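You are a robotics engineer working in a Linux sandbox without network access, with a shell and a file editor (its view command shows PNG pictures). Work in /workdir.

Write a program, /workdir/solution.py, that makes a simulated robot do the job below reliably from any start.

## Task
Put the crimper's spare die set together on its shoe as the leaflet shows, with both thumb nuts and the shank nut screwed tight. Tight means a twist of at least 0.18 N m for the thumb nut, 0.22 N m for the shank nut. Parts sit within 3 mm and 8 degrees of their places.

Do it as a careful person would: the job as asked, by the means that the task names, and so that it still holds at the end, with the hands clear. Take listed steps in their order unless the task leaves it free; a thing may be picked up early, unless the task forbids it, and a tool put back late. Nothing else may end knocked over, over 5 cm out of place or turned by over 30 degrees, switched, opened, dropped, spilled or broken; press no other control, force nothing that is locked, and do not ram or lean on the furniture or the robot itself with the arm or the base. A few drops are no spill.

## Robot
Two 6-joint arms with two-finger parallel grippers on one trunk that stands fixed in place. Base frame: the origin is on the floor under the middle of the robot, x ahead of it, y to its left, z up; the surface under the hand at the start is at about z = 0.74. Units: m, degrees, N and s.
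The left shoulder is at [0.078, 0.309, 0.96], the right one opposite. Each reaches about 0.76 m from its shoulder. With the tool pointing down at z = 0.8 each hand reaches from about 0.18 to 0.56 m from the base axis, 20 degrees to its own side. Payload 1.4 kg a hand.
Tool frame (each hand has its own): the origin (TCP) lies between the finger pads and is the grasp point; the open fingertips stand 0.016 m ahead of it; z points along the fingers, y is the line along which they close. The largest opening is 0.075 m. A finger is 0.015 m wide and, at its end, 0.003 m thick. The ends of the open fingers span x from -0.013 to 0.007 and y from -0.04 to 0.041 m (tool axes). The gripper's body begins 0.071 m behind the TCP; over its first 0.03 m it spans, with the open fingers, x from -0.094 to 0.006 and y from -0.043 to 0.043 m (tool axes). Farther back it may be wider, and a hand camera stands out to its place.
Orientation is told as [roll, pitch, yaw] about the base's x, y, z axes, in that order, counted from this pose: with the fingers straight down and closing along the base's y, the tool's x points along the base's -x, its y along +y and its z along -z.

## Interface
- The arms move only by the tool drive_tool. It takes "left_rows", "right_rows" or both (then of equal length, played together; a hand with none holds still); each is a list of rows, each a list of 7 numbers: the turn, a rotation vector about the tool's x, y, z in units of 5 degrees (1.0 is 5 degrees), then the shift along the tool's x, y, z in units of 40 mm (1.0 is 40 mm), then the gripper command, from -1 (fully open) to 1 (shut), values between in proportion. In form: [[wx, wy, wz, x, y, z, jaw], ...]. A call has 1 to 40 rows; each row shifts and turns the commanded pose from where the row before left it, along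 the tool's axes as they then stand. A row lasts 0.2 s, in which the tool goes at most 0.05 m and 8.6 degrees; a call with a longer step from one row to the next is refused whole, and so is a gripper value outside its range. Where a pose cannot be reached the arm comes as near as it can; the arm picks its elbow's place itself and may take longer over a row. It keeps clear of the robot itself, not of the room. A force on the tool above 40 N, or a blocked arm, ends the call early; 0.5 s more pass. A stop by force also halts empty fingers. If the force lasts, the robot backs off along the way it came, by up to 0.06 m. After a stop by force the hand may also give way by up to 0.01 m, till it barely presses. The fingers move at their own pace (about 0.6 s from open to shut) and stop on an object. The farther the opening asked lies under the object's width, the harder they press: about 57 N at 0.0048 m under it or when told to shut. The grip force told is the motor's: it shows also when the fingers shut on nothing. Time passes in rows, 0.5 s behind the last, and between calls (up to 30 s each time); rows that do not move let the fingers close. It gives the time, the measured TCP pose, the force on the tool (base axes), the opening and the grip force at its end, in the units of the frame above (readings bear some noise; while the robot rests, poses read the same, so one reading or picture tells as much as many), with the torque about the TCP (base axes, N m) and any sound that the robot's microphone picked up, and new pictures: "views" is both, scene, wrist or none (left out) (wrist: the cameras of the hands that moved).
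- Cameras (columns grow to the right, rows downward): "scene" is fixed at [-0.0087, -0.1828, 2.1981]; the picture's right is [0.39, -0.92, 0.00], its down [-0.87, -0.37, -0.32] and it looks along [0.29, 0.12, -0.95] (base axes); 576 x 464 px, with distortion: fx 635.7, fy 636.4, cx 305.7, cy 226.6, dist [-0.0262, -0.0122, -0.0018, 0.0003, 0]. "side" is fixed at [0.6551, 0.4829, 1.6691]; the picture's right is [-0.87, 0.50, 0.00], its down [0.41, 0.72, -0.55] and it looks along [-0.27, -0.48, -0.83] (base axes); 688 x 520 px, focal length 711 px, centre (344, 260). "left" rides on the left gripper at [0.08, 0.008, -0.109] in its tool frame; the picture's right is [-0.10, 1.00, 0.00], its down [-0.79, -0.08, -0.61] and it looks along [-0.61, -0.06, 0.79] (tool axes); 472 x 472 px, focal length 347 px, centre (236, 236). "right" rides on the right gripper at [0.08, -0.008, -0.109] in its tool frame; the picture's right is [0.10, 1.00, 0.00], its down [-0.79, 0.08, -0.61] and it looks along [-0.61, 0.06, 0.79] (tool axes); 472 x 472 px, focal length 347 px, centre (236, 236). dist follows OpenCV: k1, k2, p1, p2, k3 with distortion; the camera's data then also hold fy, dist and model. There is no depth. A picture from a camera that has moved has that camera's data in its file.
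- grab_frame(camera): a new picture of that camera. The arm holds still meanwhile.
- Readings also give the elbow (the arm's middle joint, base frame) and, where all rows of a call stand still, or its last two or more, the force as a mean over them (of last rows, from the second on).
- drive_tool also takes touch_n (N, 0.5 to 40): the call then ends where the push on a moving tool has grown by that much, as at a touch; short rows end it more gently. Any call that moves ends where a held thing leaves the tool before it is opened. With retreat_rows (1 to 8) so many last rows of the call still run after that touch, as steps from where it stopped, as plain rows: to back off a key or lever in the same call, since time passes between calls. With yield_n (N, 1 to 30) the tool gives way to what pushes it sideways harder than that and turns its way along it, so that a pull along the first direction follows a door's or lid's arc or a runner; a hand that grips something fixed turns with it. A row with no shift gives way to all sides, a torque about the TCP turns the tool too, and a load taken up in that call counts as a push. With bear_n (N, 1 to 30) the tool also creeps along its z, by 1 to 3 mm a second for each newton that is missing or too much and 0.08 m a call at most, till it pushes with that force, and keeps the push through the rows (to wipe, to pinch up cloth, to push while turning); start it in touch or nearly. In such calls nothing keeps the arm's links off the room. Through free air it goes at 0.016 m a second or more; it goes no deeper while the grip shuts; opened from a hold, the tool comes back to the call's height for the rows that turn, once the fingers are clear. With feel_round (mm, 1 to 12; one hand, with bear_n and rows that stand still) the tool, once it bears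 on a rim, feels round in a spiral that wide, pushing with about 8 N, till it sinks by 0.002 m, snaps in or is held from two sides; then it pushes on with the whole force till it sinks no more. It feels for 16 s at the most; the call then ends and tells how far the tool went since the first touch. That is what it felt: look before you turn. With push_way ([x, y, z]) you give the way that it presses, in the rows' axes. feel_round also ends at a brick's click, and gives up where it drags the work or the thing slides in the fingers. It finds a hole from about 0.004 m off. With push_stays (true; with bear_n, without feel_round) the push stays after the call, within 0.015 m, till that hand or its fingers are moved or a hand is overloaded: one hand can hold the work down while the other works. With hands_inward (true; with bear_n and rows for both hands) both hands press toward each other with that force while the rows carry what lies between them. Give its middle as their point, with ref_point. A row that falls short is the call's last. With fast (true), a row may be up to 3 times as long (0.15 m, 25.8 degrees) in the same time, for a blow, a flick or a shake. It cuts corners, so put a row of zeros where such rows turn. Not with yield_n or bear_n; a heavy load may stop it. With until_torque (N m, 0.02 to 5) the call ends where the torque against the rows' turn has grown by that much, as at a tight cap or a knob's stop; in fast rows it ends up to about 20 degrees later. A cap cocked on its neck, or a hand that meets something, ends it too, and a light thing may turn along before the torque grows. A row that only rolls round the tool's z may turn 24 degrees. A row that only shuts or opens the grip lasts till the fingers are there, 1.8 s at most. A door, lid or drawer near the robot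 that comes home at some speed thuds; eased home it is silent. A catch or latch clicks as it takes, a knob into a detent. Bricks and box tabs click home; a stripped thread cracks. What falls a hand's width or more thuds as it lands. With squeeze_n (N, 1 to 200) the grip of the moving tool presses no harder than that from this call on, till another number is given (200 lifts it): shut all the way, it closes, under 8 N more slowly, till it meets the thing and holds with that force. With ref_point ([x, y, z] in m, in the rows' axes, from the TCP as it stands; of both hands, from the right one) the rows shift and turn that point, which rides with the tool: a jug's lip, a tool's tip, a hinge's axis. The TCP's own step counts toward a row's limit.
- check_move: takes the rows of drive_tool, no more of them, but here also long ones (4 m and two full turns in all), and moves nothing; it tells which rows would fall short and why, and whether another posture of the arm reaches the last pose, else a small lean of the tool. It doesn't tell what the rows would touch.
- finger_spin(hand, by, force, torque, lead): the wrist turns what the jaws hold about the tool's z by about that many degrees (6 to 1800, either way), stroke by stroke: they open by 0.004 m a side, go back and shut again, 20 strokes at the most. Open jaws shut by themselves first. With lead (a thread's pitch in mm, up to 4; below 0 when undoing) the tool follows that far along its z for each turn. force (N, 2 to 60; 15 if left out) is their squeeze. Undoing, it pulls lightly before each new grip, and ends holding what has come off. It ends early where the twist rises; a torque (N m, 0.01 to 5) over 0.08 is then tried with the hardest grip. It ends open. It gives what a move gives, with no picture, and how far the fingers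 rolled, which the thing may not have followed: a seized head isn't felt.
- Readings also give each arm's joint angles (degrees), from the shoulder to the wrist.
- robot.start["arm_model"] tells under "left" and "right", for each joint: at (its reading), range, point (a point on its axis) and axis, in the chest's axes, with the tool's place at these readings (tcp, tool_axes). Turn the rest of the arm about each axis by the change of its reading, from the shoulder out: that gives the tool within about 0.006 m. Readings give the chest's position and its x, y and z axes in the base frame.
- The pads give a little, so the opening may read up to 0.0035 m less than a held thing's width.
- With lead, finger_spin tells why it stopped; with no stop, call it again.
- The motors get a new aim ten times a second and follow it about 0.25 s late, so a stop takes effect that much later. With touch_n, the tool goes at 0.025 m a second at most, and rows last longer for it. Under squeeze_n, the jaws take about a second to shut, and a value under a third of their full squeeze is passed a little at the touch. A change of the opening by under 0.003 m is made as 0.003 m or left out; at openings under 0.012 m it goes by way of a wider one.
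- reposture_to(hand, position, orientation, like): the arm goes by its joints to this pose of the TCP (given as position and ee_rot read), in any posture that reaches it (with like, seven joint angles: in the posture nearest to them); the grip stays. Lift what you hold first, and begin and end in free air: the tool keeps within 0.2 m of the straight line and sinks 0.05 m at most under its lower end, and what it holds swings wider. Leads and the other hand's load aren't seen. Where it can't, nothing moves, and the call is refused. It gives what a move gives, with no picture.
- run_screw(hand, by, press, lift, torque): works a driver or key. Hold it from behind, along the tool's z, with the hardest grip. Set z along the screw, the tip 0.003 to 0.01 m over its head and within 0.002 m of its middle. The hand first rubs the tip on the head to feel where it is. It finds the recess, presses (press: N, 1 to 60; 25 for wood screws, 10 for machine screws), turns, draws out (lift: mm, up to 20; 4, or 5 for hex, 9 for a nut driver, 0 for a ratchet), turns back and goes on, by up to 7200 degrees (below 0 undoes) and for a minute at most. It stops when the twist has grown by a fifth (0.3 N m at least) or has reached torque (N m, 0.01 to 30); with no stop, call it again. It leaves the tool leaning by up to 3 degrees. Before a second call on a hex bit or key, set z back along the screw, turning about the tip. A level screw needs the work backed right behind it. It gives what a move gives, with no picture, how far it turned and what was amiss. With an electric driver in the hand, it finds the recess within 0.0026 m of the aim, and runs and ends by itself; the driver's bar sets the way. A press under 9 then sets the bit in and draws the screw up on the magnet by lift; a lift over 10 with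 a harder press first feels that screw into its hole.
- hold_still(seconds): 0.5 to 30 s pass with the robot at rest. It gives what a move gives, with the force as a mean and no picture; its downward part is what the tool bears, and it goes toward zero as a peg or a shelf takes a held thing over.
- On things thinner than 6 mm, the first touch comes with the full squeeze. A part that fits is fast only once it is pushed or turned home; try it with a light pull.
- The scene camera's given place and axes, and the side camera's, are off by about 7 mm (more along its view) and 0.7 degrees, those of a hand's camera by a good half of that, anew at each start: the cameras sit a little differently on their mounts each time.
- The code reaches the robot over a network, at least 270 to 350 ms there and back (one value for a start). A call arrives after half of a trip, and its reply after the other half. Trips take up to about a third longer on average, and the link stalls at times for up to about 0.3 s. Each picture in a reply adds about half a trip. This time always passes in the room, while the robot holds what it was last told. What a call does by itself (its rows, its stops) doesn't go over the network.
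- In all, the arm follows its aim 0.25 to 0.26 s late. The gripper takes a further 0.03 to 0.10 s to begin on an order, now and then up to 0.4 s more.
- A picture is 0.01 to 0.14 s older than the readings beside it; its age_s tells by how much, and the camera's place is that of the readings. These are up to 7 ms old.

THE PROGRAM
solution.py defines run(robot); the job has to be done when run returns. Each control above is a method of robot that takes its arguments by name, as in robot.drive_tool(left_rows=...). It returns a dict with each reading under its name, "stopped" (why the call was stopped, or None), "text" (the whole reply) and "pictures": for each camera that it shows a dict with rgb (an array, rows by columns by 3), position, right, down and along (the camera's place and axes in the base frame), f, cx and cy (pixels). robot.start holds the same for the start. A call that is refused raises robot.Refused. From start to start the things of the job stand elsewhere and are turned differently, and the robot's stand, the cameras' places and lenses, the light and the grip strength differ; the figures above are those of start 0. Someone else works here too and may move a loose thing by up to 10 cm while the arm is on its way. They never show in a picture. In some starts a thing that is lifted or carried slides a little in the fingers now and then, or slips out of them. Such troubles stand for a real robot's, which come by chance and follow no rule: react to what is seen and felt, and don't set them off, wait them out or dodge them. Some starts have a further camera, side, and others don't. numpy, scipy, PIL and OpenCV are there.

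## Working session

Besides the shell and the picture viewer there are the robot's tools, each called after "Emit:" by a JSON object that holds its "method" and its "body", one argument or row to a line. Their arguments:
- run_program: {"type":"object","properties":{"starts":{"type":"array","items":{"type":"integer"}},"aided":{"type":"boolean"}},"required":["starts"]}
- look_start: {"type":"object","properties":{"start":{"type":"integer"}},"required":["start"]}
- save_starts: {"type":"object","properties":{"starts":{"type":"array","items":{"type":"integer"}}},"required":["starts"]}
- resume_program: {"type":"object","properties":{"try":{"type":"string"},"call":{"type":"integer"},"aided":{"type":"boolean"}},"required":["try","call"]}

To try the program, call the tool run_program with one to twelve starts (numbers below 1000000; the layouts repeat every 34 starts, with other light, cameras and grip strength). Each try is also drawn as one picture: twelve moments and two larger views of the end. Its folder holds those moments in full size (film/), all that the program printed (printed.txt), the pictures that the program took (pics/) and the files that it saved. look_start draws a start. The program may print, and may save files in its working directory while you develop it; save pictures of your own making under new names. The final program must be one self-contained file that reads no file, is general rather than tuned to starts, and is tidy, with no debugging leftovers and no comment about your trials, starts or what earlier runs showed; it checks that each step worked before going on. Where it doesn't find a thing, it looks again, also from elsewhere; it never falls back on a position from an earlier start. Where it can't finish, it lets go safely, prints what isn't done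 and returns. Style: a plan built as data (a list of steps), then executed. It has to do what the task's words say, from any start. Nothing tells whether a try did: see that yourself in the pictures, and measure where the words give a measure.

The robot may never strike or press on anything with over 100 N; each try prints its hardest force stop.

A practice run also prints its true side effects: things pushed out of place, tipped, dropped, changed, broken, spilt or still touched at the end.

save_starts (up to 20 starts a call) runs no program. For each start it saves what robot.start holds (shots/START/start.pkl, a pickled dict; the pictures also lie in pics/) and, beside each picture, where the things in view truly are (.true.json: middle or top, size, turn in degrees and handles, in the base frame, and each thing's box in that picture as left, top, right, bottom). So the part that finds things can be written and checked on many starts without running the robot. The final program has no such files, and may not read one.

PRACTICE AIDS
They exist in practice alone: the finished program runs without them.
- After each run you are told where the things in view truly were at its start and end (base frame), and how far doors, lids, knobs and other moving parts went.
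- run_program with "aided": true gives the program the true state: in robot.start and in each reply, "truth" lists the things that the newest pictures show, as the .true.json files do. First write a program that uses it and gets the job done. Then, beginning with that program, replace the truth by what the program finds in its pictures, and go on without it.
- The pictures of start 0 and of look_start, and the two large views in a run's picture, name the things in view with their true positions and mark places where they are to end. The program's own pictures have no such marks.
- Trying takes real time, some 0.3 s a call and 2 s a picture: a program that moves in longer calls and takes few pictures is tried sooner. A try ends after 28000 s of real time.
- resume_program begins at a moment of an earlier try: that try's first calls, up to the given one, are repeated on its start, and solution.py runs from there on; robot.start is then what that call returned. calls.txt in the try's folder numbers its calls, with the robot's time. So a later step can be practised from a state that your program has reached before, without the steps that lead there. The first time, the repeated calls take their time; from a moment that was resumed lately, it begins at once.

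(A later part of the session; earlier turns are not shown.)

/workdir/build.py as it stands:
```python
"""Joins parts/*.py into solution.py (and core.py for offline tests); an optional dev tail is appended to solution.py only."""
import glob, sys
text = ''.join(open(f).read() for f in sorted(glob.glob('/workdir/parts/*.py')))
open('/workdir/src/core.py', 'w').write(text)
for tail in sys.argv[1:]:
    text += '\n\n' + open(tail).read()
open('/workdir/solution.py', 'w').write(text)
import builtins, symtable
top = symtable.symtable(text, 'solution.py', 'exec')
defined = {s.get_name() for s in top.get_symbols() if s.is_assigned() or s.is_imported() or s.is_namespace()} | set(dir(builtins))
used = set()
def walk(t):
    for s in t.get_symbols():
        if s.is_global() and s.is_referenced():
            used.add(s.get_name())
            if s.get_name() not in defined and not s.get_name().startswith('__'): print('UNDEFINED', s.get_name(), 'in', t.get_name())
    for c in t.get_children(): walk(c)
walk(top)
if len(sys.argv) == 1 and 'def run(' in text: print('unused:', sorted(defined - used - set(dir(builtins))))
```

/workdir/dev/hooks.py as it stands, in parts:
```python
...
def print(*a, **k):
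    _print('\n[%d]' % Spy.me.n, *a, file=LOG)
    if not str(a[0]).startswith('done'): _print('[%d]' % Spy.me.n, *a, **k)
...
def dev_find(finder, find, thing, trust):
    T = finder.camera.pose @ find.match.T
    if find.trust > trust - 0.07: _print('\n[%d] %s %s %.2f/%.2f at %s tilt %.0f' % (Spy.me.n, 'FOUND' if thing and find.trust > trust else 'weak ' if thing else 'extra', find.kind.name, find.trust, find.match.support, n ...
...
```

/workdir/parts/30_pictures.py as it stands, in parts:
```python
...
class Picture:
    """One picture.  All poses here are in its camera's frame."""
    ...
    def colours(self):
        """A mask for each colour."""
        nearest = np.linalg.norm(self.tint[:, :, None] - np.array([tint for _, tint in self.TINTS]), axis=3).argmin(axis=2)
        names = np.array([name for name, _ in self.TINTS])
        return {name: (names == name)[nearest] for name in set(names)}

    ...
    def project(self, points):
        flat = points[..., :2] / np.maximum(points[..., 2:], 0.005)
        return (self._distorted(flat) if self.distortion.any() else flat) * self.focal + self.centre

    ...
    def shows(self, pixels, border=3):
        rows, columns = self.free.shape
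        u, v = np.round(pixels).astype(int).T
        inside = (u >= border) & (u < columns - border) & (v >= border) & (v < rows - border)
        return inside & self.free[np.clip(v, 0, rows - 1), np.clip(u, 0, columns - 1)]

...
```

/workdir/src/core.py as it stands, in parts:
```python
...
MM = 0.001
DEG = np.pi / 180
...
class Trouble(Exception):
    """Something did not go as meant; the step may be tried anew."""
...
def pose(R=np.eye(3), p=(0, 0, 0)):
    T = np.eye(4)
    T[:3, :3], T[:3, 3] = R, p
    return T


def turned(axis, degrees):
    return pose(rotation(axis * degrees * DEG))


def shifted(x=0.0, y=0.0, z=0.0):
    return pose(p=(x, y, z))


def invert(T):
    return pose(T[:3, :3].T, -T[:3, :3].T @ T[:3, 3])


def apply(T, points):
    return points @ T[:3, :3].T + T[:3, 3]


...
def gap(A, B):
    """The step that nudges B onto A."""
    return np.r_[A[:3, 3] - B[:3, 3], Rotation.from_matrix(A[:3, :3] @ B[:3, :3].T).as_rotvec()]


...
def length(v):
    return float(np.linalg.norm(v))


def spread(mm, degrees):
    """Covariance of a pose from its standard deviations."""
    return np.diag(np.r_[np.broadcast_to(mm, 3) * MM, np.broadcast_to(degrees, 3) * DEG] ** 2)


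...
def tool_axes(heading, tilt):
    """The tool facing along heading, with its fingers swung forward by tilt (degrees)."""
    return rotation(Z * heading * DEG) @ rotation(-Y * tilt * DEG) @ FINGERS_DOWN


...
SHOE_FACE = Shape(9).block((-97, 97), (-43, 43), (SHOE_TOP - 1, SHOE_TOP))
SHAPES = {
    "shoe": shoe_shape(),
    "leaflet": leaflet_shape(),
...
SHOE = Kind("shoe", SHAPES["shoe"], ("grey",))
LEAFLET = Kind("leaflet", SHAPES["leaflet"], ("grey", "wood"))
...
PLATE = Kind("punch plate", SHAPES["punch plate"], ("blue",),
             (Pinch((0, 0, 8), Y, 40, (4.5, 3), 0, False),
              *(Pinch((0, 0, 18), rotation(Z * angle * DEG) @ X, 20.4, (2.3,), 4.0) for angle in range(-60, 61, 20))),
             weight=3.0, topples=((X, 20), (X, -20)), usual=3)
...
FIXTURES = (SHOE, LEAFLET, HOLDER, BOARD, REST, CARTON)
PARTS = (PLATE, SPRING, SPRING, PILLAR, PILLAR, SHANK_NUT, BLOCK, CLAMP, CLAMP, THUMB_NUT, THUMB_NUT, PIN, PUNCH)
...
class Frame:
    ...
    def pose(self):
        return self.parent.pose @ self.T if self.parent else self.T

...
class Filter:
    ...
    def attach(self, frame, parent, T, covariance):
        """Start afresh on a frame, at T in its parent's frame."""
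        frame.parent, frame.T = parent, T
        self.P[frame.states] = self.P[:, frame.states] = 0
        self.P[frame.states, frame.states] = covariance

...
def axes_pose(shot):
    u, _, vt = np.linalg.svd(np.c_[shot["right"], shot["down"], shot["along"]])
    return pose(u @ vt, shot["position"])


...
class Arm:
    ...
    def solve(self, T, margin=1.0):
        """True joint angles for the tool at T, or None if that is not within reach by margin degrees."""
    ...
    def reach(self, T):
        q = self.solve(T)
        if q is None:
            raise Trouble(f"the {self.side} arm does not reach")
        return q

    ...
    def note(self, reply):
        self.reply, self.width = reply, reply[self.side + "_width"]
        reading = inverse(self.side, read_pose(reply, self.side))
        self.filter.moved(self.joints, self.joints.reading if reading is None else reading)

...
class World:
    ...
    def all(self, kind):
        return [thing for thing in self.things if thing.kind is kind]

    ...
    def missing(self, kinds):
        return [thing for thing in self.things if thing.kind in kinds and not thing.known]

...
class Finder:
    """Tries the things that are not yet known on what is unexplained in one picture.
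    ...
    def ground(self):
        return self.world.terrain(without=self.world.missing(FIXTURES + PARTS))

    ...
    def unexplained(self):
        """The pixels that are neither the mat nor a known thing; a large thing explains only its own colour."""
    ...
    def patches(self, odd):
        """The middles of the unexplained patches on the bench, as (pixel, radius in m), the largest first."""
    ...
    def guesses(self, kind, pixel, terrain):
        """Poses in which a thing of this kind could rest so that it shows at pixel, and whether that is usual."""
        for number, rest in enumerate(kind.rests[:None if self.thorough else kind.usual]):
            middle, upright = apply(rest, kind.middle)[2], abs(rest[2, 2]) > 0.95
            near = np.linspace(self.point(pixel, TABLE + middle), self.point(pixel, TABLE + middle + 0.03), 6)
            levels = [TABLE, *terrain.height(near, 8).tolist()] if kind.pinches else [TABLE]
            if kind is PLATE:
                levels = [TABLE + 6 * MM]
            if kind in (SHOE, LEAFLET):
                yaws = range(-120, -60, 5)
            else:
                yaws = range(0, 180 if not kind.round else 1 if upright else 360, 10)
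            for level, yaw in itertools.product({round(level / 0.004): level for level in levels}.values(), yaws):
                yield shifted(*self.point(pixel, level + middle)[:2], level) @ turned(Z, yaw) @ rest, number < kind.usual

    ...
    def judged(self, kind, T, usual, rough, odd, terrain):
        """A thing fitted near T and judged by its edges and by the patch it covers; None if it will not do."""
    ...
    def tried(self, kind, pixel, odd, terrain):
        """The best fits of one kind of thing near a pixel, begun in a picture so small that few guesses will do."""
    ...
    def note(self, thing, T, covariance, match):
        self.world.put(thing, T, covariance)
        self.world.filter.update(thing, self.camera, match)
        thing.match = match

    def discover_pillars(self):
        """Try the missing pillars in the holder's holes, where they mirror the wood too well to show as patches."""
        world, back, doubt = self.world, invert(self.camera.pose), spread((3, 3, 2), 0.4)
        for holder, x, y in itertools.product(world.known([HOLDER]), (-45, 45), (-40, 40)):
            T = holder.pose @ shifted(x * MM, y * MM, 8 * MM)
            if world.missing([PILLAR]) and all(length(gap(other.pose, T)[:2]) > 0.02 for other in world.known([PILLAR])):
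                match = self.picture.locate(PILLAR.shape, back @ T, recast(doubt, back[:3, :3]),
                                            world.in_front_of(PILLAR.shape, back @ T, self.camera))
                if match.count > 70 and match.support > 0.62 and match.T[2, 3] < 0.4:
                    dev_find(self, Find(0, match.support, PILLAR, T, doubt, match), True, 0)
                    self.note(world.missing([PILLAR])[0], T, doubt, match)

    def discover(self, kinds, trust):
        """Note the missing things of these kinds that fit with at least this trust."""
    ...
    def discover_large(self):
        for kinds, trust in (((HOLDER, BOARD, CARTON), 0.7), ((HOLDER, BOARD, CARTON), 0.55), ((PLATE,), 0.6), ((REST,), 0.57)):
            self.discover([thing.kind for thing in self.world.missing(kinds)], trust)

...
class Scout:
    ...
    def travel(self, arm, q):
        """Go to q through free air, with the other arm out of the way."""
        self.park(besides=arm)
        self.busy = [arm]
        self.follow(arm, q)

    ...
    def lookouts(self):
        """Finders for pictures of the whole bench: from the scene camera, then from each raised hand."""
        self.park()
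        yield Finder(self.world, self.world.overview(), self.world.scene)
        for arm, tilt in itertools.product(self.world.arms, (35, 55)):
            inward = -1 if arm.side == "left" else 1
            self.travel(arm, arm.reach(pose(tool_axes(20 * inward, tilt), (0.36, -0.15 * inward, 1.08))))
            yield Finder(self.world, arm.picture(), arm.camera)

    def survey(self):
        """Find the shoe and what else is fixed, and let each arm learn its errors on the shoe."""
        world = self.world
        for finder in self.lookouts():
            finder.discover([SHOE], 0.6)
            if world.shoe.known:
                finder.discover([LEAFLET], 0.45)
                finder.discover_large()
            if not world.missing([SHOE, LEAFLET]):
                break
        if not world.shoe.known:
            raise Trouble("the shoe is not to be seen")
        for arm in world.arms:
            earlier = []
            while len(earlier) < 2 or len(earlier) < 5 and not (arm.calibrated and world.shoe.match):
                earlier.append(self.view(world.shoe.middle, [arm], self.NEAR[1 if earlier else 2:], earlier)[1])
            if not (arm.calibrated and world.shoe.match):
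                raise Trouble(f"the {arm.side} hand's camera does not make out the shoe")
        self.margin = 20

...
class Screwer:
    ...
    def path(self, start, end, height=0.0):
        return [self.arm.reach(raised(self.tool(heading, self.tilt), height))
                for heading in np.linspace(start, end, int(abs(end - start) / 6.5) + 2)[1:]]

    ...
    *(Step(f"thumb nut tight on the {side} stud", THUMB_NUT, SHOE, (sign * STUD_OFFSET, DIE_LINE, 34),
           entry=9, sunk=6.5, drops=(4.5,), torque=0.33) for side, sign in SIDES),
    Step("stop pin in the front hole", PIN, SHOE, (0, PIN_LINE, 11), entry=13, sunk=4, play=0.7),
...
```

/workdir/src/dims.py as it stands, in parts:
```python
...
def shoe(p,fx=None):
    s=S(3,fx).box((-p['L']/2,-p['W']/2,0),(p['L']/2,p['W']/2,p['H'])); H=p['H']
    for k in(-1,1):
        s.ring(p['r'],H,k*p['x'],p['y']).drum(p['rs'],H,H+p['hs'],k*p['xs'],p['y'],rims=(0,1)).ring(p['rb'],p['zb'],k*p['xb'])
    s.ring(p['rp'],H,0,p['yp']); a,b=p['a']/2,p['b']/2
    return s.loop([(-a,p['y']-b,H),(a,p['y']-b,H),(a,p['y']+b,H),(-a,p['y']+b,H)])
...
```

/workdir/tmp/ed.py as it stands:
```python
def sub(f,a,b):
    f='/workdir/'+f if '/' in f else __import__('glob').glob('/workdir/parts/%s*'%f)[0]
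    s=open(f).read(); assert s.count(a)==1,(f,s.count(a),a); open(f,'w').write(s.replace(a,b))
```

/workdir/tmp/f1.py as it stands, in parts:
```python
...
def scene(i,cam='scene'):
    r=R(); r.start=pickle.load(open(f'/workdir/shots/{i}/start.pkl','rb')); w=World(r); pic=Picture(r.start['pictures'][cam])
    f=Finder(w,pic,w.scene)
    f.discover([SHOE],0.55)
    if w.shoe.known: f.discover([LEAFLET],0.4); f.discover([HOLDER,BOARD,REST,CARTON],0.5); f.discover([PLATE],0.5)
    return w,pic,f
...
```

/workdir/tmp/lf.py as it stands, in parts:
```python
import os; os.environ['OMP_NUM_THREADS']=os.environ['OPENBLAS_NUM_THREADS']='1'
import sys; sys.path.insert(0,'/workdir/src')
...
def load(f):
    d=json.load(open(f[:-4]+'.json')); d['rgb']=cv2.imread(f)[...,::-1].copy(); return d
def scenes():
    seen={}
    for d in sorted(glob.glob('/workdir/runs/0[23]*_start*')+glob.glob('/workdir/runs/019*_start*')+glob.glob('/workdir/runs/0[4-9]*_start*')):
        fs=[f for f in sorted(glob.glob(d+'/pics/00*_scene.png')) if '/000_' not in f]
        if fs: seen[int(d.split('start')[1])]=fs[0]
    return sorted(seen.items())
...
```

```bash
cd /workdir && cat > tmp/lf2.py <<'E'
import sys; sys.path.insert(0,'/workdir/tmp')
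from lf import *
def search(self):
    back, world, picture = invert(self.camera.pose), self.world, self.picture
    along = np.arange(-195, 196, 15)
    inside = np.array([(x, 148 * s, 265 * s) for x in along for s in (0.05, 0.2, 0.5, 0.9)]) * MM
    outside = np.array([(x, -15, 0) for x in along] + [(s * 225, y, z) for s in (-1, 1) for y, z in [(-10,0),(0,0),(10,10),(20,30),(30,50),(40,70),(60,100),(80,140)]]) * MM
    other = ~picture.colours["mat"]
    def share(T, points):
        pixels = picture.project(apply(T, points)); ok = picture.shows(pixels); u, v = np.round(pixels[ok]).astype(int).T
        return (other[v, u].sum() + 0.5 * (~ok).sum()) / len(points)
    places = [world.shoe.pose @ shifted(x, y) @ turned(Z, yaw) for x in np.arange(-0.2, 0.201, 0.02) for y in np.arange(0.06, 0.3, 0.015) for yaw in range(-16, 17, 4)]
    places.sort(key=lambda T: share(back @ T, outside) - share(back @ T, inside))
    odd, terrain = self.unexplained(), self.ground()
    return [self.judged(LEAFLET, T, True, picture.halved, odd, terrain) for T in places[:6]], places[0]
def search2(self):
    odd, terrain, T = self.unexplained(), self.ground(), invert(self.camera.pose) @ self.world.shoe.pose
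    pixels = self.picture.project(apply(T, np.array([(x, y, 0.13) for x in (-0.07, 0.07) for y in (0.2, 0.27)])))
    return [find for pixel in pixels for find in self.tried(LEAFLET, pixel, odd, terrain)], None
def job(a):
    i,f=a; sh=load(f); p=Picture(sh); w=world(i); w.filter.attach(w.scene,None,axes_pose(sh),spread(9,.7))
    fi=Finder(w,p,w.scene); fi.discover([SHOE],.6); out=[]
    def rel(T): U=invert(w.shoe.pose)@T; return '%4.0f %4.0f %3.0f'%(U[0,3]*1e3,U[1,3]*1e3,np.degrees(np.arctan2(U[1,0],U[0,0])))
    for s in (search,search2):
        t=time.time(); finds,first=s(fi); finds=[f for f in finds if f]; b=max(finds,key=lambda f:f.score,default=None)
        out.append('%.0fs %s -> '%(time.time()-t,rel(first) if first is not None else '')+('%s trust %.2f sup %.2f n%d'%(rel(w.scene.pose@b.match.T),b.trust,b.match.support,sum(length(gap(f.match.T,b.match.T)[:3])<.006 for f in finds)) if b else 'NONE'))
    return '%3d %2d '%(i,i%34)+' | '.join(out)
if __name__=='__main__':
    with Pool(2) as P:
        for r in P.map(job,sorted(scenes(),key=lambda a:a[0]%34),1): print(r)
E
time python tmp/lf2.py
```

```text
  0  0 1s   -0  150  -0 ->    0  157   0 trust 0.77 sup 0.82 n6 | 0s  ->    0  157   0 trust 0.77 sup 0.82 n5
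170  0 1s   -0  150   0 ->    1  157  -0 trust 0.74 sup 0.78 n6 | 0s  ->    1  157  -0 trust 0.74 sup 0.78 n8
  1  1 1s  -20  150   4 ->  -24  150   2 trust 0.65 sup 0.67 n6 | 1s  ->  -24  150   2 trust 0.65 sup 0.66 n11
103  1 1s  -20  150   4 ->  -23  145   2 trust 0.61 sup 0.64 n6 | 0s  ->  -24  151   2 trust 0.67 sup 0.69 n7
205  1 1s  -20  150   4 ->  -27  149   2 trust 0.62 sup 0.66 n6 | 0s  ->  -24  149   2 trust 0.60 sup 0.65 n7
 36  2 1s   -0  165  -0 ->   -8  168  -0 trust 0.63 sup 0.68 n6 | 0s  ->   -8  168  -0 trust 0.64 sup 0.68 n10
104  2 1s   -0  165  -0 ->   -8  167   0 trust 0.72 sup 0.76 n6 | 1s  ->   -8  167   0 trust 0.72 sup 0.76 n11
206  2 1s   -0  165  -0 ->   -8  169   0 trust 0.79 sup 0.84 n6 | 1s  ->   -8  169   0 trust 0.79 sup 0.84 n11
  3  3 1s   20  150   0 ->   25  157   0 trust 0.59 sup 0.62 n6 | 1s  ->   25  157   0 trust 0.59 sup 0.62 n12
 37  3 1s   20  150   0 ->   26  156   0 trust 0.71 sup 0.74 n6 | 1s  ->   27  161  -0 trust 0.63 sup 0.67 n11
207  3 1s   20  150   0 ->   26  159   0 trust 0.75 sup 0.79 n6 | 0s  ->   27  159   0 trust 0.75 sup 0.79 n12
  4  4 1s  -20  135  -0 ->  -13  140   1 trust 0.70 sup 0.75 n6 | 1s  ->  -13  140   1 trust 0.70 sup 0.75 n9
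174  4 1s  -20  135  -0 ->  -15  143   2 trust 0.67 sup 0.71 n1 | 0s  ->  -15  143   2 trust 0.67 sup 0.71 n10
  5  5 1s  -80  105   8 ->  -86  102   7 trust 0.72 sup 0.74 n6 | 0s  ->  -86  102   7 trust 0.73 sup 0.75 n12
107  5 1s  -80  105   8 ->  -85  100   7 trust 0.78 sup 0.83 n6 | 1s  ->  -85  100   7 trust 0.78 sup 0.83 n8
209  5 1s  -80  105   8 ->  -84   99   7 trust 0.64 sup 0.65 n5 | 0s  ->  -85  105   7 trust 0.69 sup 0.70 n12
  6  6 1s   -0  150   0 ->   -7  154  -3 trust 0.64 sup 0.69 n6 | 0s  ->   -7  154  -3 trust 0.63 sup 0.68 n11
176  6 1s   -0  150  -0 ->   -6  153  -3 trust 0.50 sup 0.55 n6 | 1s  ->   -6  155  -2 trust 0.48 sup 0.53 n8
 41  7 1s  -40   90   4 ->  -44  104   2 trust 0.66 sup 0.67 n6 | 0s  ->  -44  104   2 trust 0.66 sup 0.67 n10
177  7 1s  -40  105   4 ->  -42   99   2 trust 0.51 sup 0.51 n6 | 0s  ->  -42   99   2 trust 0.51 sup 0.51 n12
  8  8 1s   -0  150   0 ->    1  160  -0 trust 0.72 sup 0.76 n6 | 0s  ->    1  160  -0 trust 0.72 sup 0.76 n12
212  8 1s   -0  165  -0 ->   -0  157   0 trust 0.66 sup 0.71 n6 | 1s  ->    0  159   0 trust 0.64 sup 0.69 n10
  9  9 1s   -0  150   0 ->    6  157  -1 trust 0.48 sup 0.52 n6 | 0s  ->    6  157  -1 trust 0.48 sup 0.53 n10
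 43  9 1s   -0  150  -0 ->    5  156  -1 trust 0.86 sup 0.91 n6 | 0s  ->    5  156  -1 trust 0.86 sup 0.91 n11
 44 10 1s   -0  150  -0 ->   -0  155   0 trust 0.65 sup 0.66 n2 | 0s  ->   -1  161   0 trust 0.61 sup 0.66 n12
180 10 1s   -0  150  -0 ->   -0  160   0 trust 0.72 sup 0.76 n6 | 1s  ->   -0  160   0 trust 0.72 sup 0.77 n11
 45 11 1s  -20  165   0 ->  -19  160  -1 trust 0.90 sup 0.95 n6 | 1s  ->  -19  160  -1 trust 0.90 sup 0.95 n11
181 11 1s  -20  165  -0 ->  -18  161  -0 trust 0.73 sup 0.76 n6 | 0s  ->  -18  161  -0 trust 0.73 sup 0.76 n11
 46 12 1s   -0  165  -0 ->    0  155   0 trust 0.82 sup 0.82 n6 | 0s  ->    0  155   0 trust 0.82 sup 0.82 n9
114 12 1s   -0  165   0 ->   -0  156   0 trust 0.77 sup 0.81 n6 | 1s  ->   -0  156   0 trust 0.77 sup 0.81 n12
 13 13 1s   -0  165  -0 ->   -6  159  -1 trust 0.69 sup 0.73 n6 | 0s  ->   -6  162  -1 trust 0.61 sup 0.65 n9
183 13 1s   -0  165  -4 ->   -6  163  -2 trust 0.69 sup 0.74 n6 | 0s  ->   -7  163  -2 trust 0.69 sup 0.74 n12
 48 14 1s   -0  165   0 ->   -2  160   0 trust 0.72 sup 0.78 n6 | 0s  ->   -2  160   0 trust 0.73 sup 0.78 n12
116 14 1s   -0  165   0 ->   -0  157   0 trust 0.65 sup 0.69 n6 | 0s  ->   -0  158  -0 trust 0.65 sup 0.69 n11
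 49 15 1s   20  150   0 ->   22  156  -0 trust 0.67 sup 0.71 n6 | 0s  ->   22  156  -0 trust 0.67 sup 0.71 n9
185 15 1s   20  150   0 ->   23  155  -0 trust 0.65 sup 0.68 n6 | 1s  ->   22  155  -0 trust 0.64 sup 0.68 n12
 50 16 1s   -0  150  -0 ->   -0  156   0 trust 0.75 sup 0.78 n6 | 1s  ->   -0  156   0 trust 0.75 sup 0.78 n12
186 16 1s   -0  150  -0 ->    0  158   0 trust 0.60 sup 0.65 n6 | 0s  ->    5  191  -0 trust 0.47 sup 0.56 n1
 17 17 1s   20  150  -4 ->   32  152  -2 trust 0.80 sup 0.82 n6 | 0s  ->   32  152  -2 trust 0.80 sup 0.82 n12
 51 17 1s   20  150  -4 ->   33  149  -2 trust 0.74 sup 0.75 n6 | 0s  ->   33  149  -2 trust 0.74 sup 0.75 n9
 52 18 1s  -40  150   4 ->  -34  154   2 trust 0.64 sup 0.69 n6 | 1s  ->  -34  154   2 trust 0.65 sup 0.70 n12
188 18 1s  -40  150  -0 ->  -34  152   2 trust 0.62 sup 0.66 n6 | 1s  ->  -34  152   2 trust 0.61 sup 0.66 n12
 53 19 1s   20  150   0 ->   15  160  -1 trust 0.48 sup 0.53 n6 | 0s  ->    8  163  -1 trust 0.58 sup 0.63 n1
121 19 1s   20  165   0 ->   14  157  -1 trust 0.71 sup 0.75 n6 | 1s  ->   11  177  -1 trust 0.48 sup 0.56 n4
 54 20 1s   -0  150  -0 ->   -0  162   0 trust 0.71 sup 0.76 n5 | 0s  ->   16  189  10 trust 0.17 sup 0.24 n1
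190 20 1s   -0  150   0 ->    1  160  -0 trust 0.69 sup 0.74 n6 | 0s  ->  -16  191 -11 trust 0.20 sup 0.27 n4
 21 21 1s   -0  150   0 ->   -1  155   0 trust 0.62 sup 0.66 n6 | 1s  ->   -1  155   0 trust 0.62 sup 0.66 n12
123 21 1s   -0  150  -0 ->   -0  157  -0 trust 0.87 sup 0.92 n6 | 0s  ->   -0  157  -0 trust 0.87 sup 0.92 n12
 22 22 1s   60  150   4 ->   64  154   3 trust 0.82 sup 0.84 n6 | 1s  ->   59  157   2 trust 0.62 sup 0.63 n11
192 22 1s   60  150   4 ->   63  156   2 trust 0.89 sup 0.94 n6 | 0s  ->   63  156   2 trust 0.89 sup 0.94 n12
 57 23 1s   20  150   4 ->   15  150   5 trust 0.75 sup 0.80 n6 | 0s  ->   15  150   5 trust 0.75 sup 0.80 n9
193 23 1s   20  150   4 ->   16  146   4 trust 0.68 sup 0.69 n5 | 1s  ->   14  149   4 trust 0.70 sup 0.70 n9
 58 24 1s  -20  150   4 ->  -29  152   4 trust 0.68 sup 0.72 n6 | 0s  ->  -29  152   4 trust 0.68 sup 0.72 n8
194 24 1s  -20  150   4 ->  -29  153   4 trust 0.66 sup 0.68 n6 | 0s  ->  -29  153   4 trust 0.66 sup 0.68 n11
 59 25 1s   -0  150  -0 ->   -0  156   0 trust 0.91 sup 0.93 n6 | 1s  ->   -0  156   0 trust 0.90 sup 0.93 n12
127 25 1s   -0  150   0 ->    0  155   0 trust 0.87 sup 0.88 n6 | 1s  ->    0  155   0 trust 0.87 sup 0.88 n12
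 26 26 1s   -0  150  -0 ->   -1  155   0 trust 0.65 sup 0.66 n4 | 1s  ->   -1  155   0 trust 0.65 sup 0.66 n8
 60 26 1s   -0  165   0 ->    0  157  -0 trust 0.82 sup 0.86 n6 | 0s  ->    0  157  -0 trust 0.82 sup 0.86 n9
 27 27 1s   -0  150   0 ->    1  154  -0 trust 0.70 sup 0.72 n6 | 0s  ->   -1  159  -0 trust 0.63 sup 0.66 n10
197 27 1s   -0  150   0 ->   -2  158   1 trust 0.61 sup 0.65 n6 | 0s  ->   17  212  17 trust 0.14 sup 0.22 n1
 62 28 1s   -0  150   0 ->    4  159   1 trust 0.56 sup 0.60 n6 | 1s  ->    4  159   1 trust 0.55 sup 0.59 n11
198 28 1s   -0  165   0 ->    4  159   0 trust 0.81 sup 0.86 n6 | 0s  ->    4  159   0 trust 0.81 sup 0.86 n8
 29 29 1s   -0  150  -0 ->    5  155   1 trust 0.82 sup 0.84 n5 | 0s  ->    5  155   1 trust 0.81 sup 0.84 n2
199 29 1s   -0  150  -0 ->    4  155   1 trust 0.64 sup 0.65 n6 | 0s  ->    3  157  -0 trust 0.49 sup 0.50 n10
 30 30 1s  -20  120   4 ->  -34  121   1 trust 0.80 sup 0.83 n6 | 0s  ->  -34  121   1 trust 0.79 sup 0.82 n8
 64 30 1s  -40  120  -0 ->  -34  122   1 trust 0.74 sup 0.78 n6 | 0s  ->  -34  122   1 trust 0.74 sup 0.78 n11
 31 31 1s   20  150  -0 ->   30  149   2 trust 0.57 sup 0.62 n6 | 0s  ->   29  151   2 trust 0.64 sup 0.69 n10
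201 31 1s   20  150  -0 ->   29  147   2 trust 0.74 sup 0.79 n6 | 0s  ->   29  147   2 trust 0.74 sup 0.79 n9
 66 32 1s   -0  150  -0 ->    0  154   0 trust 0.73 sup 0.75 n6 | 0s  ->    1  156   0 trust 0.65 sup 0.67 n10
134 32 1s   -0  165   0 ->   -0  157   0 trust 0.77 sup 0.82 n6 | 0s  ->   -0  157   0 trust 0.77 sup 0.82 n11
 33 33 1s   20  150   4 ->   14  150   2 trust 0.49 sup 0.53 n6 | 0s  ->   14  151   2 trust 0.49 sup 0.53 n12
203 33 1s   20  150   4 ->   13  151   2 trust 0.65 sup 0.70 n6 | 0s  ->   13  152   2 trust 0.65 sup 0.70 n12
real	1m42.129s
user	3m14.576s
sys	0m5.360s
```

```bash
cd /workdir && python - <<'E'
import sys; sys.path.insert(0,'tmp')
from ed import sub
sub('65','''            if kind in (SHOE, LEAFLET):
''','''            if kind is SHOE:
''')
sub('65','''    def discover_pillars(self):
''','''    def discover_leaflet(self):
        """Try the leaflet all over the bench behind the shoe: its face has to hide the mat, and its foot to stand on it."""
        picture, back = self.picture, invert(self.camera.pose)

        def on_mat(T, points):
            pixels = picture.project(apply(back @ T, points))
            u, v = np.round(pixels[picture.shows(pixels)]).astype(int).T
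            return 0.5 + (picture.colours["mat"][v, u] - 0.5).sum() / len(points)

        grid = itertools.product(range(-200, 201, 20), range(60, 300, 15), range(-16, 17, 4))
        places = sorted((self.world.shoe.pose @ shifted(x * MM, y * MM) @ turned(Z, yaw) for x, y, yaw in grid),
                        key=lambda T: on_mat(T, LEAFLET_FACE) - on_mat(T, LEAFLET_FOOT))
        odd, terrain = self.unexplained(), self.ground()
        finds = [self.judged(LEAFLET, T, True, picture.halved, odd, terrain) for T in places[:6]]
        find = max(filter(None, finds), key=lambda find: find.score, default=None)
        if find: dev_find(self, find, True, 0.4)
        if find and find.trust > 0.4:
            self.note(self.world.all(LEAFLET)[0], find.T, find.covariance, find.match)

    def discover_pillars(self):
''')
sub('20','''SHAPES = {
''','''LEAFLET_FACE = np.array([(x, 148 * up, 265 * up) for x in range(-195, 196, 15) for up in (0.05, 0.2, 0.5, 0.9)]) * MM
LEAFLET_FOOT = np.array([(x, -15, 0) for x in range(-195, 196, 15)]
                        + [(x, 0.56 * z, z) for x in (-225, 225) for z in range(0, 141, 20)]) * MM
SHAPES = {
''')
sub('78','''itertools.product(self.world.arms, (35, 55)):''','''itertools.product(self.world.arms, (5, 25)):''')
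sub('78','''                finder.discover([LEAFLET], 0.45)
                finder.discover_large()
            if not world.missing([SHOE, LEAFLET]):
                break
        if not world.shoe.known:
            raise Trouble("the shoe is not to be seen")
''','''                finder.discover_leaflet()
            if not world.missing([SHOE, LEAFLET]):
                finder.discover_large()
                break
        else:
            raise Trouble(f"the {world.missing(FIXTURES)[0].kind.name} is not to be seen")
''')
sub('90','entry=9, sunk=6.5,','entry=9, sunk=6.2,')
E
python build.py dev/hooks.py; python - <<'E'
import sys; sys.path.insert(0,'/workdir/src')
from harness import *
w=world(0)
for arm in w.arms:
    inward=-1 if arm.side=='left' else 1
    for tilt in (0,5,15,25):
        q=arm.solve(pose(tool_axes(20*inward,tilt),(0.36,-0.15*inward,1.08)),3); print(arm.side,tilt,None if q is None else np.round(q/DEG))
        q=arm.solve(pose(tool_axes(20*inward,tilt),(0.36,-0.15*inward,1.03)),3); print('   1.03',None if q is None else np.round(q/DEG))
E
cat src/runs.py; cat dev/stuck.py
```

```text
left 0 None
   1.03 None
left 5 None
   1.03 None
left 15 None
   1.03 [-27.  11.  80.  74.   2.  -6.]
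left 25 [-27.   4.  78.  73.   3.  -7.]
   1.03 [-27.   1.  93.  61.   3.  -7.]
right 0 None
   1.03 None
right 5 None
   1.03 None
right 15 None
   1.03 [27. 11. 80. 74. -2.  6.]
right 25 [27.  4. 78. 73. -3.  7.]
   1.03 [27.  1. 93. 61. -3.  7.]
import glob, json, pickle, sys, cv2, numpy as np
sys.path.insert(0,'/workdir/src')
from core import *
def folder(run): return glob.glob('/workdir/runs/%s*'%run)[0] if '_' not in run else '/workdir/runs/%s_start%s'%tuple(run.split('_'))
def stream(path):
    f=open(path,'rb'); out=[]
    while True:
        try: out.append(pickle.load(f))
        except EOFError: return out
def log(run): return stream(folder(run)+'/log.pkl')
def load(run):
    d=folder(run); snaps=stream(d+'/snaps.pkl')
    if isinstance(snaps[0],list): snaps=snaps[0]
    files=sorted([f for f in glob.glob(d+'/pics/*.png') if not f.split('/')[-1].startswith('000_')],key=lambda f:int(f.split('/')[-1].split('_')[0]))
    calls=[n for n,c in enumerate(log(run)) if c[0]=='grab_frame']; byn=dict(zip(calls,files)); out={}
    for s in snaps:
        if s['n'] in byn: s['file']=byn[s['n']]; out[s['n']]=s
    return out
def picture(s):
    j=json.load(open(s['file'][:-4]+'.json')); j['rgb']=cv2.imread(s['file'])[...,::-1].copy()
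    p=Picture(j)
    if s['side'] in('left','right'): p.free=~p.silhouette(fingers_shape(s['width']),invert(s['mount']),2)
    return p
del PLAN[3:]
Fitter.fetch_early = lambda self: True
def work_in(self, arm, target, lowest, radii):
    def height():
        return gap(arm.pose, target())[2] / MM
    for radius in radii:
        before = np.inf
        while lowest + 1 < height() < before - 1.5:
            before = height()
            arm.drive(self.stir(arm, raised(target(), max(before - 7, lowest - 3)), radius, 1.0))
            dev('in', radius, height())
        if height() > lowest + 3 and len(radii) > 2:
            w = self.world; w.look(arm); back = invert(w.shoe.pose)
            c = gap(back @ arm.held.pose, np.eye(4)); b = gap(back @ w.all(BLOCK)[0].pose, np.eye(4))
            def show(T):
                T = back @ T; return np.r_[T[:3, 3] / MM, T[:2, 2] / DEG, (np.arctan2(T[1, 0], T[0, 0]) / DEG + 90) % 180 - 90]
            dev('\n[%d] STUCK' % Spy.me.n, show(arm.held.pose), 'block', show(w.all(BLOCK)[0].pose), 'F', np.array(arm.reply[arm.side + '_contact_force']))
    return height()
Worker.work_in = work_in
```

```bash
cd /workdir && python - <<'E'
import sys; sys.path.insert(0,'tmp')
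from ed import sub
sub('78','''        for arm, tilt in itertools.product(self.world.arms, (5, 25)):
            inward = -1 if arm.side == "left" else 1
            self.travel(arm, arm.reach(pose(tool_axes(20 * inward, tilt), (0.36, -0.15 * inward, 1.08))))
''','''        for arm, (tilt, height) in itertools.product(self.world.arms, ((10, 0.97), (25, 1.04))):
            inward = -1 if arm.side == "left" else 1
            self.travel(arm, arm.reach(pose(tool_axes(25 * inward, tilt), (0.32, -0.12 * inward, height))))
''')
E
python build.py dev/hooks.py; python - <<'E'
import sys; sys.path.insert(0,'/workdir/src')
from harness import *
w=world(0)
for arm in w.arms:
    inward=-1 if arm.side=='left' else 1
    for tilt,h in ((10,.97),(25,1.04)):
        q=arm.solve(pose(tool_axes(25*inward,tilt),(0.32,-0.12*inward,h)),3); print(arm.side,tilt,None if q is None else np.round(q/DEG))
E
cat > tmp/fn.py <<'E'
"""thorough finder on the pictures of a run: run first last"""
import os; os.environ['OMP_NUM_THREADS']=os.environ['OPENBLAS_NUM_THREADS']='1'
import sys; sys.path.insert(0,'/workdir/src')
from harness import *
cv2.setNumThreads(1)
from multiprocessing import Pool
run=sys.argv[1]; S=runs.load(run)
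def job(n):
    s=S[n]; p=runs.picture(s); w=world(int(run.split('_')[1]),s); f=Finder(w,p,w.scene,True); log=[]
    core.dev_find=lambda fi,find,thing,trust: log.append('%s%s %.2f/%.2f %s t%.0f'%('*' if thing else '',find.kind.name,find.trust,find.match.support,np.round(apply(fi.camera.pose@find.match.T,find.kind.middle),3),np.degrees(np.arccos((fi.camera.pose@find.match.T)[2,2])))) if find.trust>.3 else None
    t=time.time(); odd=f.unexplained(); pat=f.patches(odd); f.discover(PARTS,.6)
    im=p.rgb.copy(); im[odd]=im[odd]//2+np.array([127,0,127],np.uint8); cv2.imwrite('/workdir/tmp/odd_%d.png'%n,im[::-1,::-1,::-1])
    return '%d %.0fs patches %d '%(n,time.time()-t,len(pat))+'; '.join(log)
if __name__=='__main__':
    ns=[n for n in S if int(sys.argv[2])<=n<=int(sys.argv[3]) and S[n]['side']!='scene'] if len(sys.argv)==4 else list(map(int,sys.argv[2].split(',')))
    with Pool(2) as P:
        for r in P.map(job,ns,1): print(r)
E
python tmp/fn.py 037_198 354 400
```

```text
left 10 [-34.  10.  95.  65.   2.  -9.]
left 25 [-36.  -2.  94.  64.   5. -10.]
right 10 [34. 10. 95. 65. -2.  9.]
right 25 [36. -2. 94. 64. -5. 10.]
354 11s patches 5 die block 0.35/0.52 [ 0.449 -0.01   0.776] t155; die block 0.33/0.57 [ 0.401 -0.006  0.778] t177; die block 0.33/0.42 [ 0.401 -0.011  0.782] t3
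359 12s patches 7 *thumb nut 0.51/0.54 [ 0.508 -0.141  0.745] t17
364 0s patches 0 
366 1s patches 4 
368 2s patches 1 
370 7s patches 6 *thumb nut 0.37/0.43 [ 0.505 -0.139  0.758] t89
372 16s patches 7 die block 0.33/0.65 [ 0.401 -0.027  0.778] t164; die block 0.33/0.65 [ 0.401 -0.027  0.778] t164; die block 0.33/0.65 [ 0.401 -0.027  0.778] t164; punch 0.33/0.44 [0.407 0.018 0.764] t85
374 9s patches 4 
377 28s patches 11 shank nut 0.34/0.45 [0.432 0.136 0.781] t87; shank nut 0.45/0.56 [0.427 0.136 0.781] t86
379 11s patches 6 punch 0.30/0.53 [0.436 0.006 0.783] t0; *thumb nut 0.41/0.66 [0.425 0.028 0.782] t90
383 0s patches 0 
385 0s patches 0 
387 1s patches 3 *thumb nut 0.42/0.46 [ 0.506 -0.145  0.758] t89
390 13s patches 6 *thumb nut 0.37/0.58 [ 0.508 -0.183  0.78 ] t32; die block 0.39/0.42 [ 0.571 -0.062  0.766] t18; clamp 0.58/0.65 [ 0.581 -0.095  0.759] t57
393 7s patches 6 shank nut 0.30/0.83 [ 0.53  -0.164  0.756] t119
395 16s patches 8 clamp 0.33/0.60 [ 0.411 -0.037  0.782] t93; *thumb nut 0.39/0.44 [ 0.505 -0.136  0.744] t28
397 14s patches 5 
400 16s patches 7 *thumb nut 0.37/0.65 [0.426 0.028 0.785] t90
```

```bash
cd /workdir && python - <<'E'
import sys; sys.path.insert(0,'tmp')
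from ed import sub
sub('65','''            elif shown.any() and thing.kind in (SHOE, PLATE):
''','''            elif shown.any() and thing.kind in ((SHOE, *PARTS) if self.thorough else (SHOE, PLATE)):
''')
E
python build.py dev/hooks.py; python tmp/fn.py 037_198 354,359,372,374,377,379,395,397,400; python - <<'E'
import cv2,numpy as np
ims=[cv2.imread('/workdir/tmp/odd_%d.png'%n) for n in (354,359,372,374,377,379,395,400)]
cv2.imwrite('/workdir/tmp/m.png',np.vstack([np.hstack(ims[:4]),np.hstack(ims[4:])]))
E
```

```text
354 9s patches 5 die block 0.32/0.52 [ 0.449 -0.01   0.776] t155; die block 0.31/0.57 [ 0.401 -0.006  0.778] t177; spring 0.46/0.61 [0.429 0.04  0.794] t80
359 13s patches 8 spring 0.52/0.68 [0.429 0.032 0.787] t107; *thumb nut 0.46/0.49 [ 0.505 -0.137  0.746] t14
372 15s patches 9 *thumb nut 0.35/0.51 [0.426 0.03  0.785] t91; die block 0.33/0.64 [ 0.401 -0.026  0.773] t163; die block 0.33/0.64 [ 0.401 -0.027  0.778] t164; die block 0.33/0.65 [ 0.401 -0.027  0.778] t164; punch 0.34/0.46 [0.407 0.019 0.765] t84
374 7s patches 4 *thumb nut 0.34/0.47 [0.425 0.029 0.788] t90
377 29s patches 12 *thumb nut 0.48/0.64 [0.425 0.031 0.788] t91; shank nut 0.35/0.45 [0.432 0.136 0.781] t87; *thumb nut 0.43/0.59 [0.427 0.026 0.782] t89; *thumb nut 0.31/0.43 [0.429 0.021 0.771] t0; *thumb nut 0.37/0.50 [0.428 0.025 0.777] t24; shank nut 0.45/0.56 [0.427 0.136 0.781] t86; *thumb nut 0.39/0.56 [0.429 0.023 0.777] t88
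379 11s patches 6 *thumb nut 0.53/0.64 [0.425 0.03  0.787] t90
395 15s patches 9 spring 0.50/0.66 [0.424 0.024 0.798] t67; clamp 0.33/0.60 [ 0.411 -0.037  0.782] t93
397 10s patches 6 *thumb nut 0.34/0.50 [0.426 0.032 0.783] t10
400 9s patches 6 *thumb nut 0.48/0.64 [0.426 0.028 0.785] t90; *thumb nut 0.35/0.45 [0.422 0.034 0.786] t27
```

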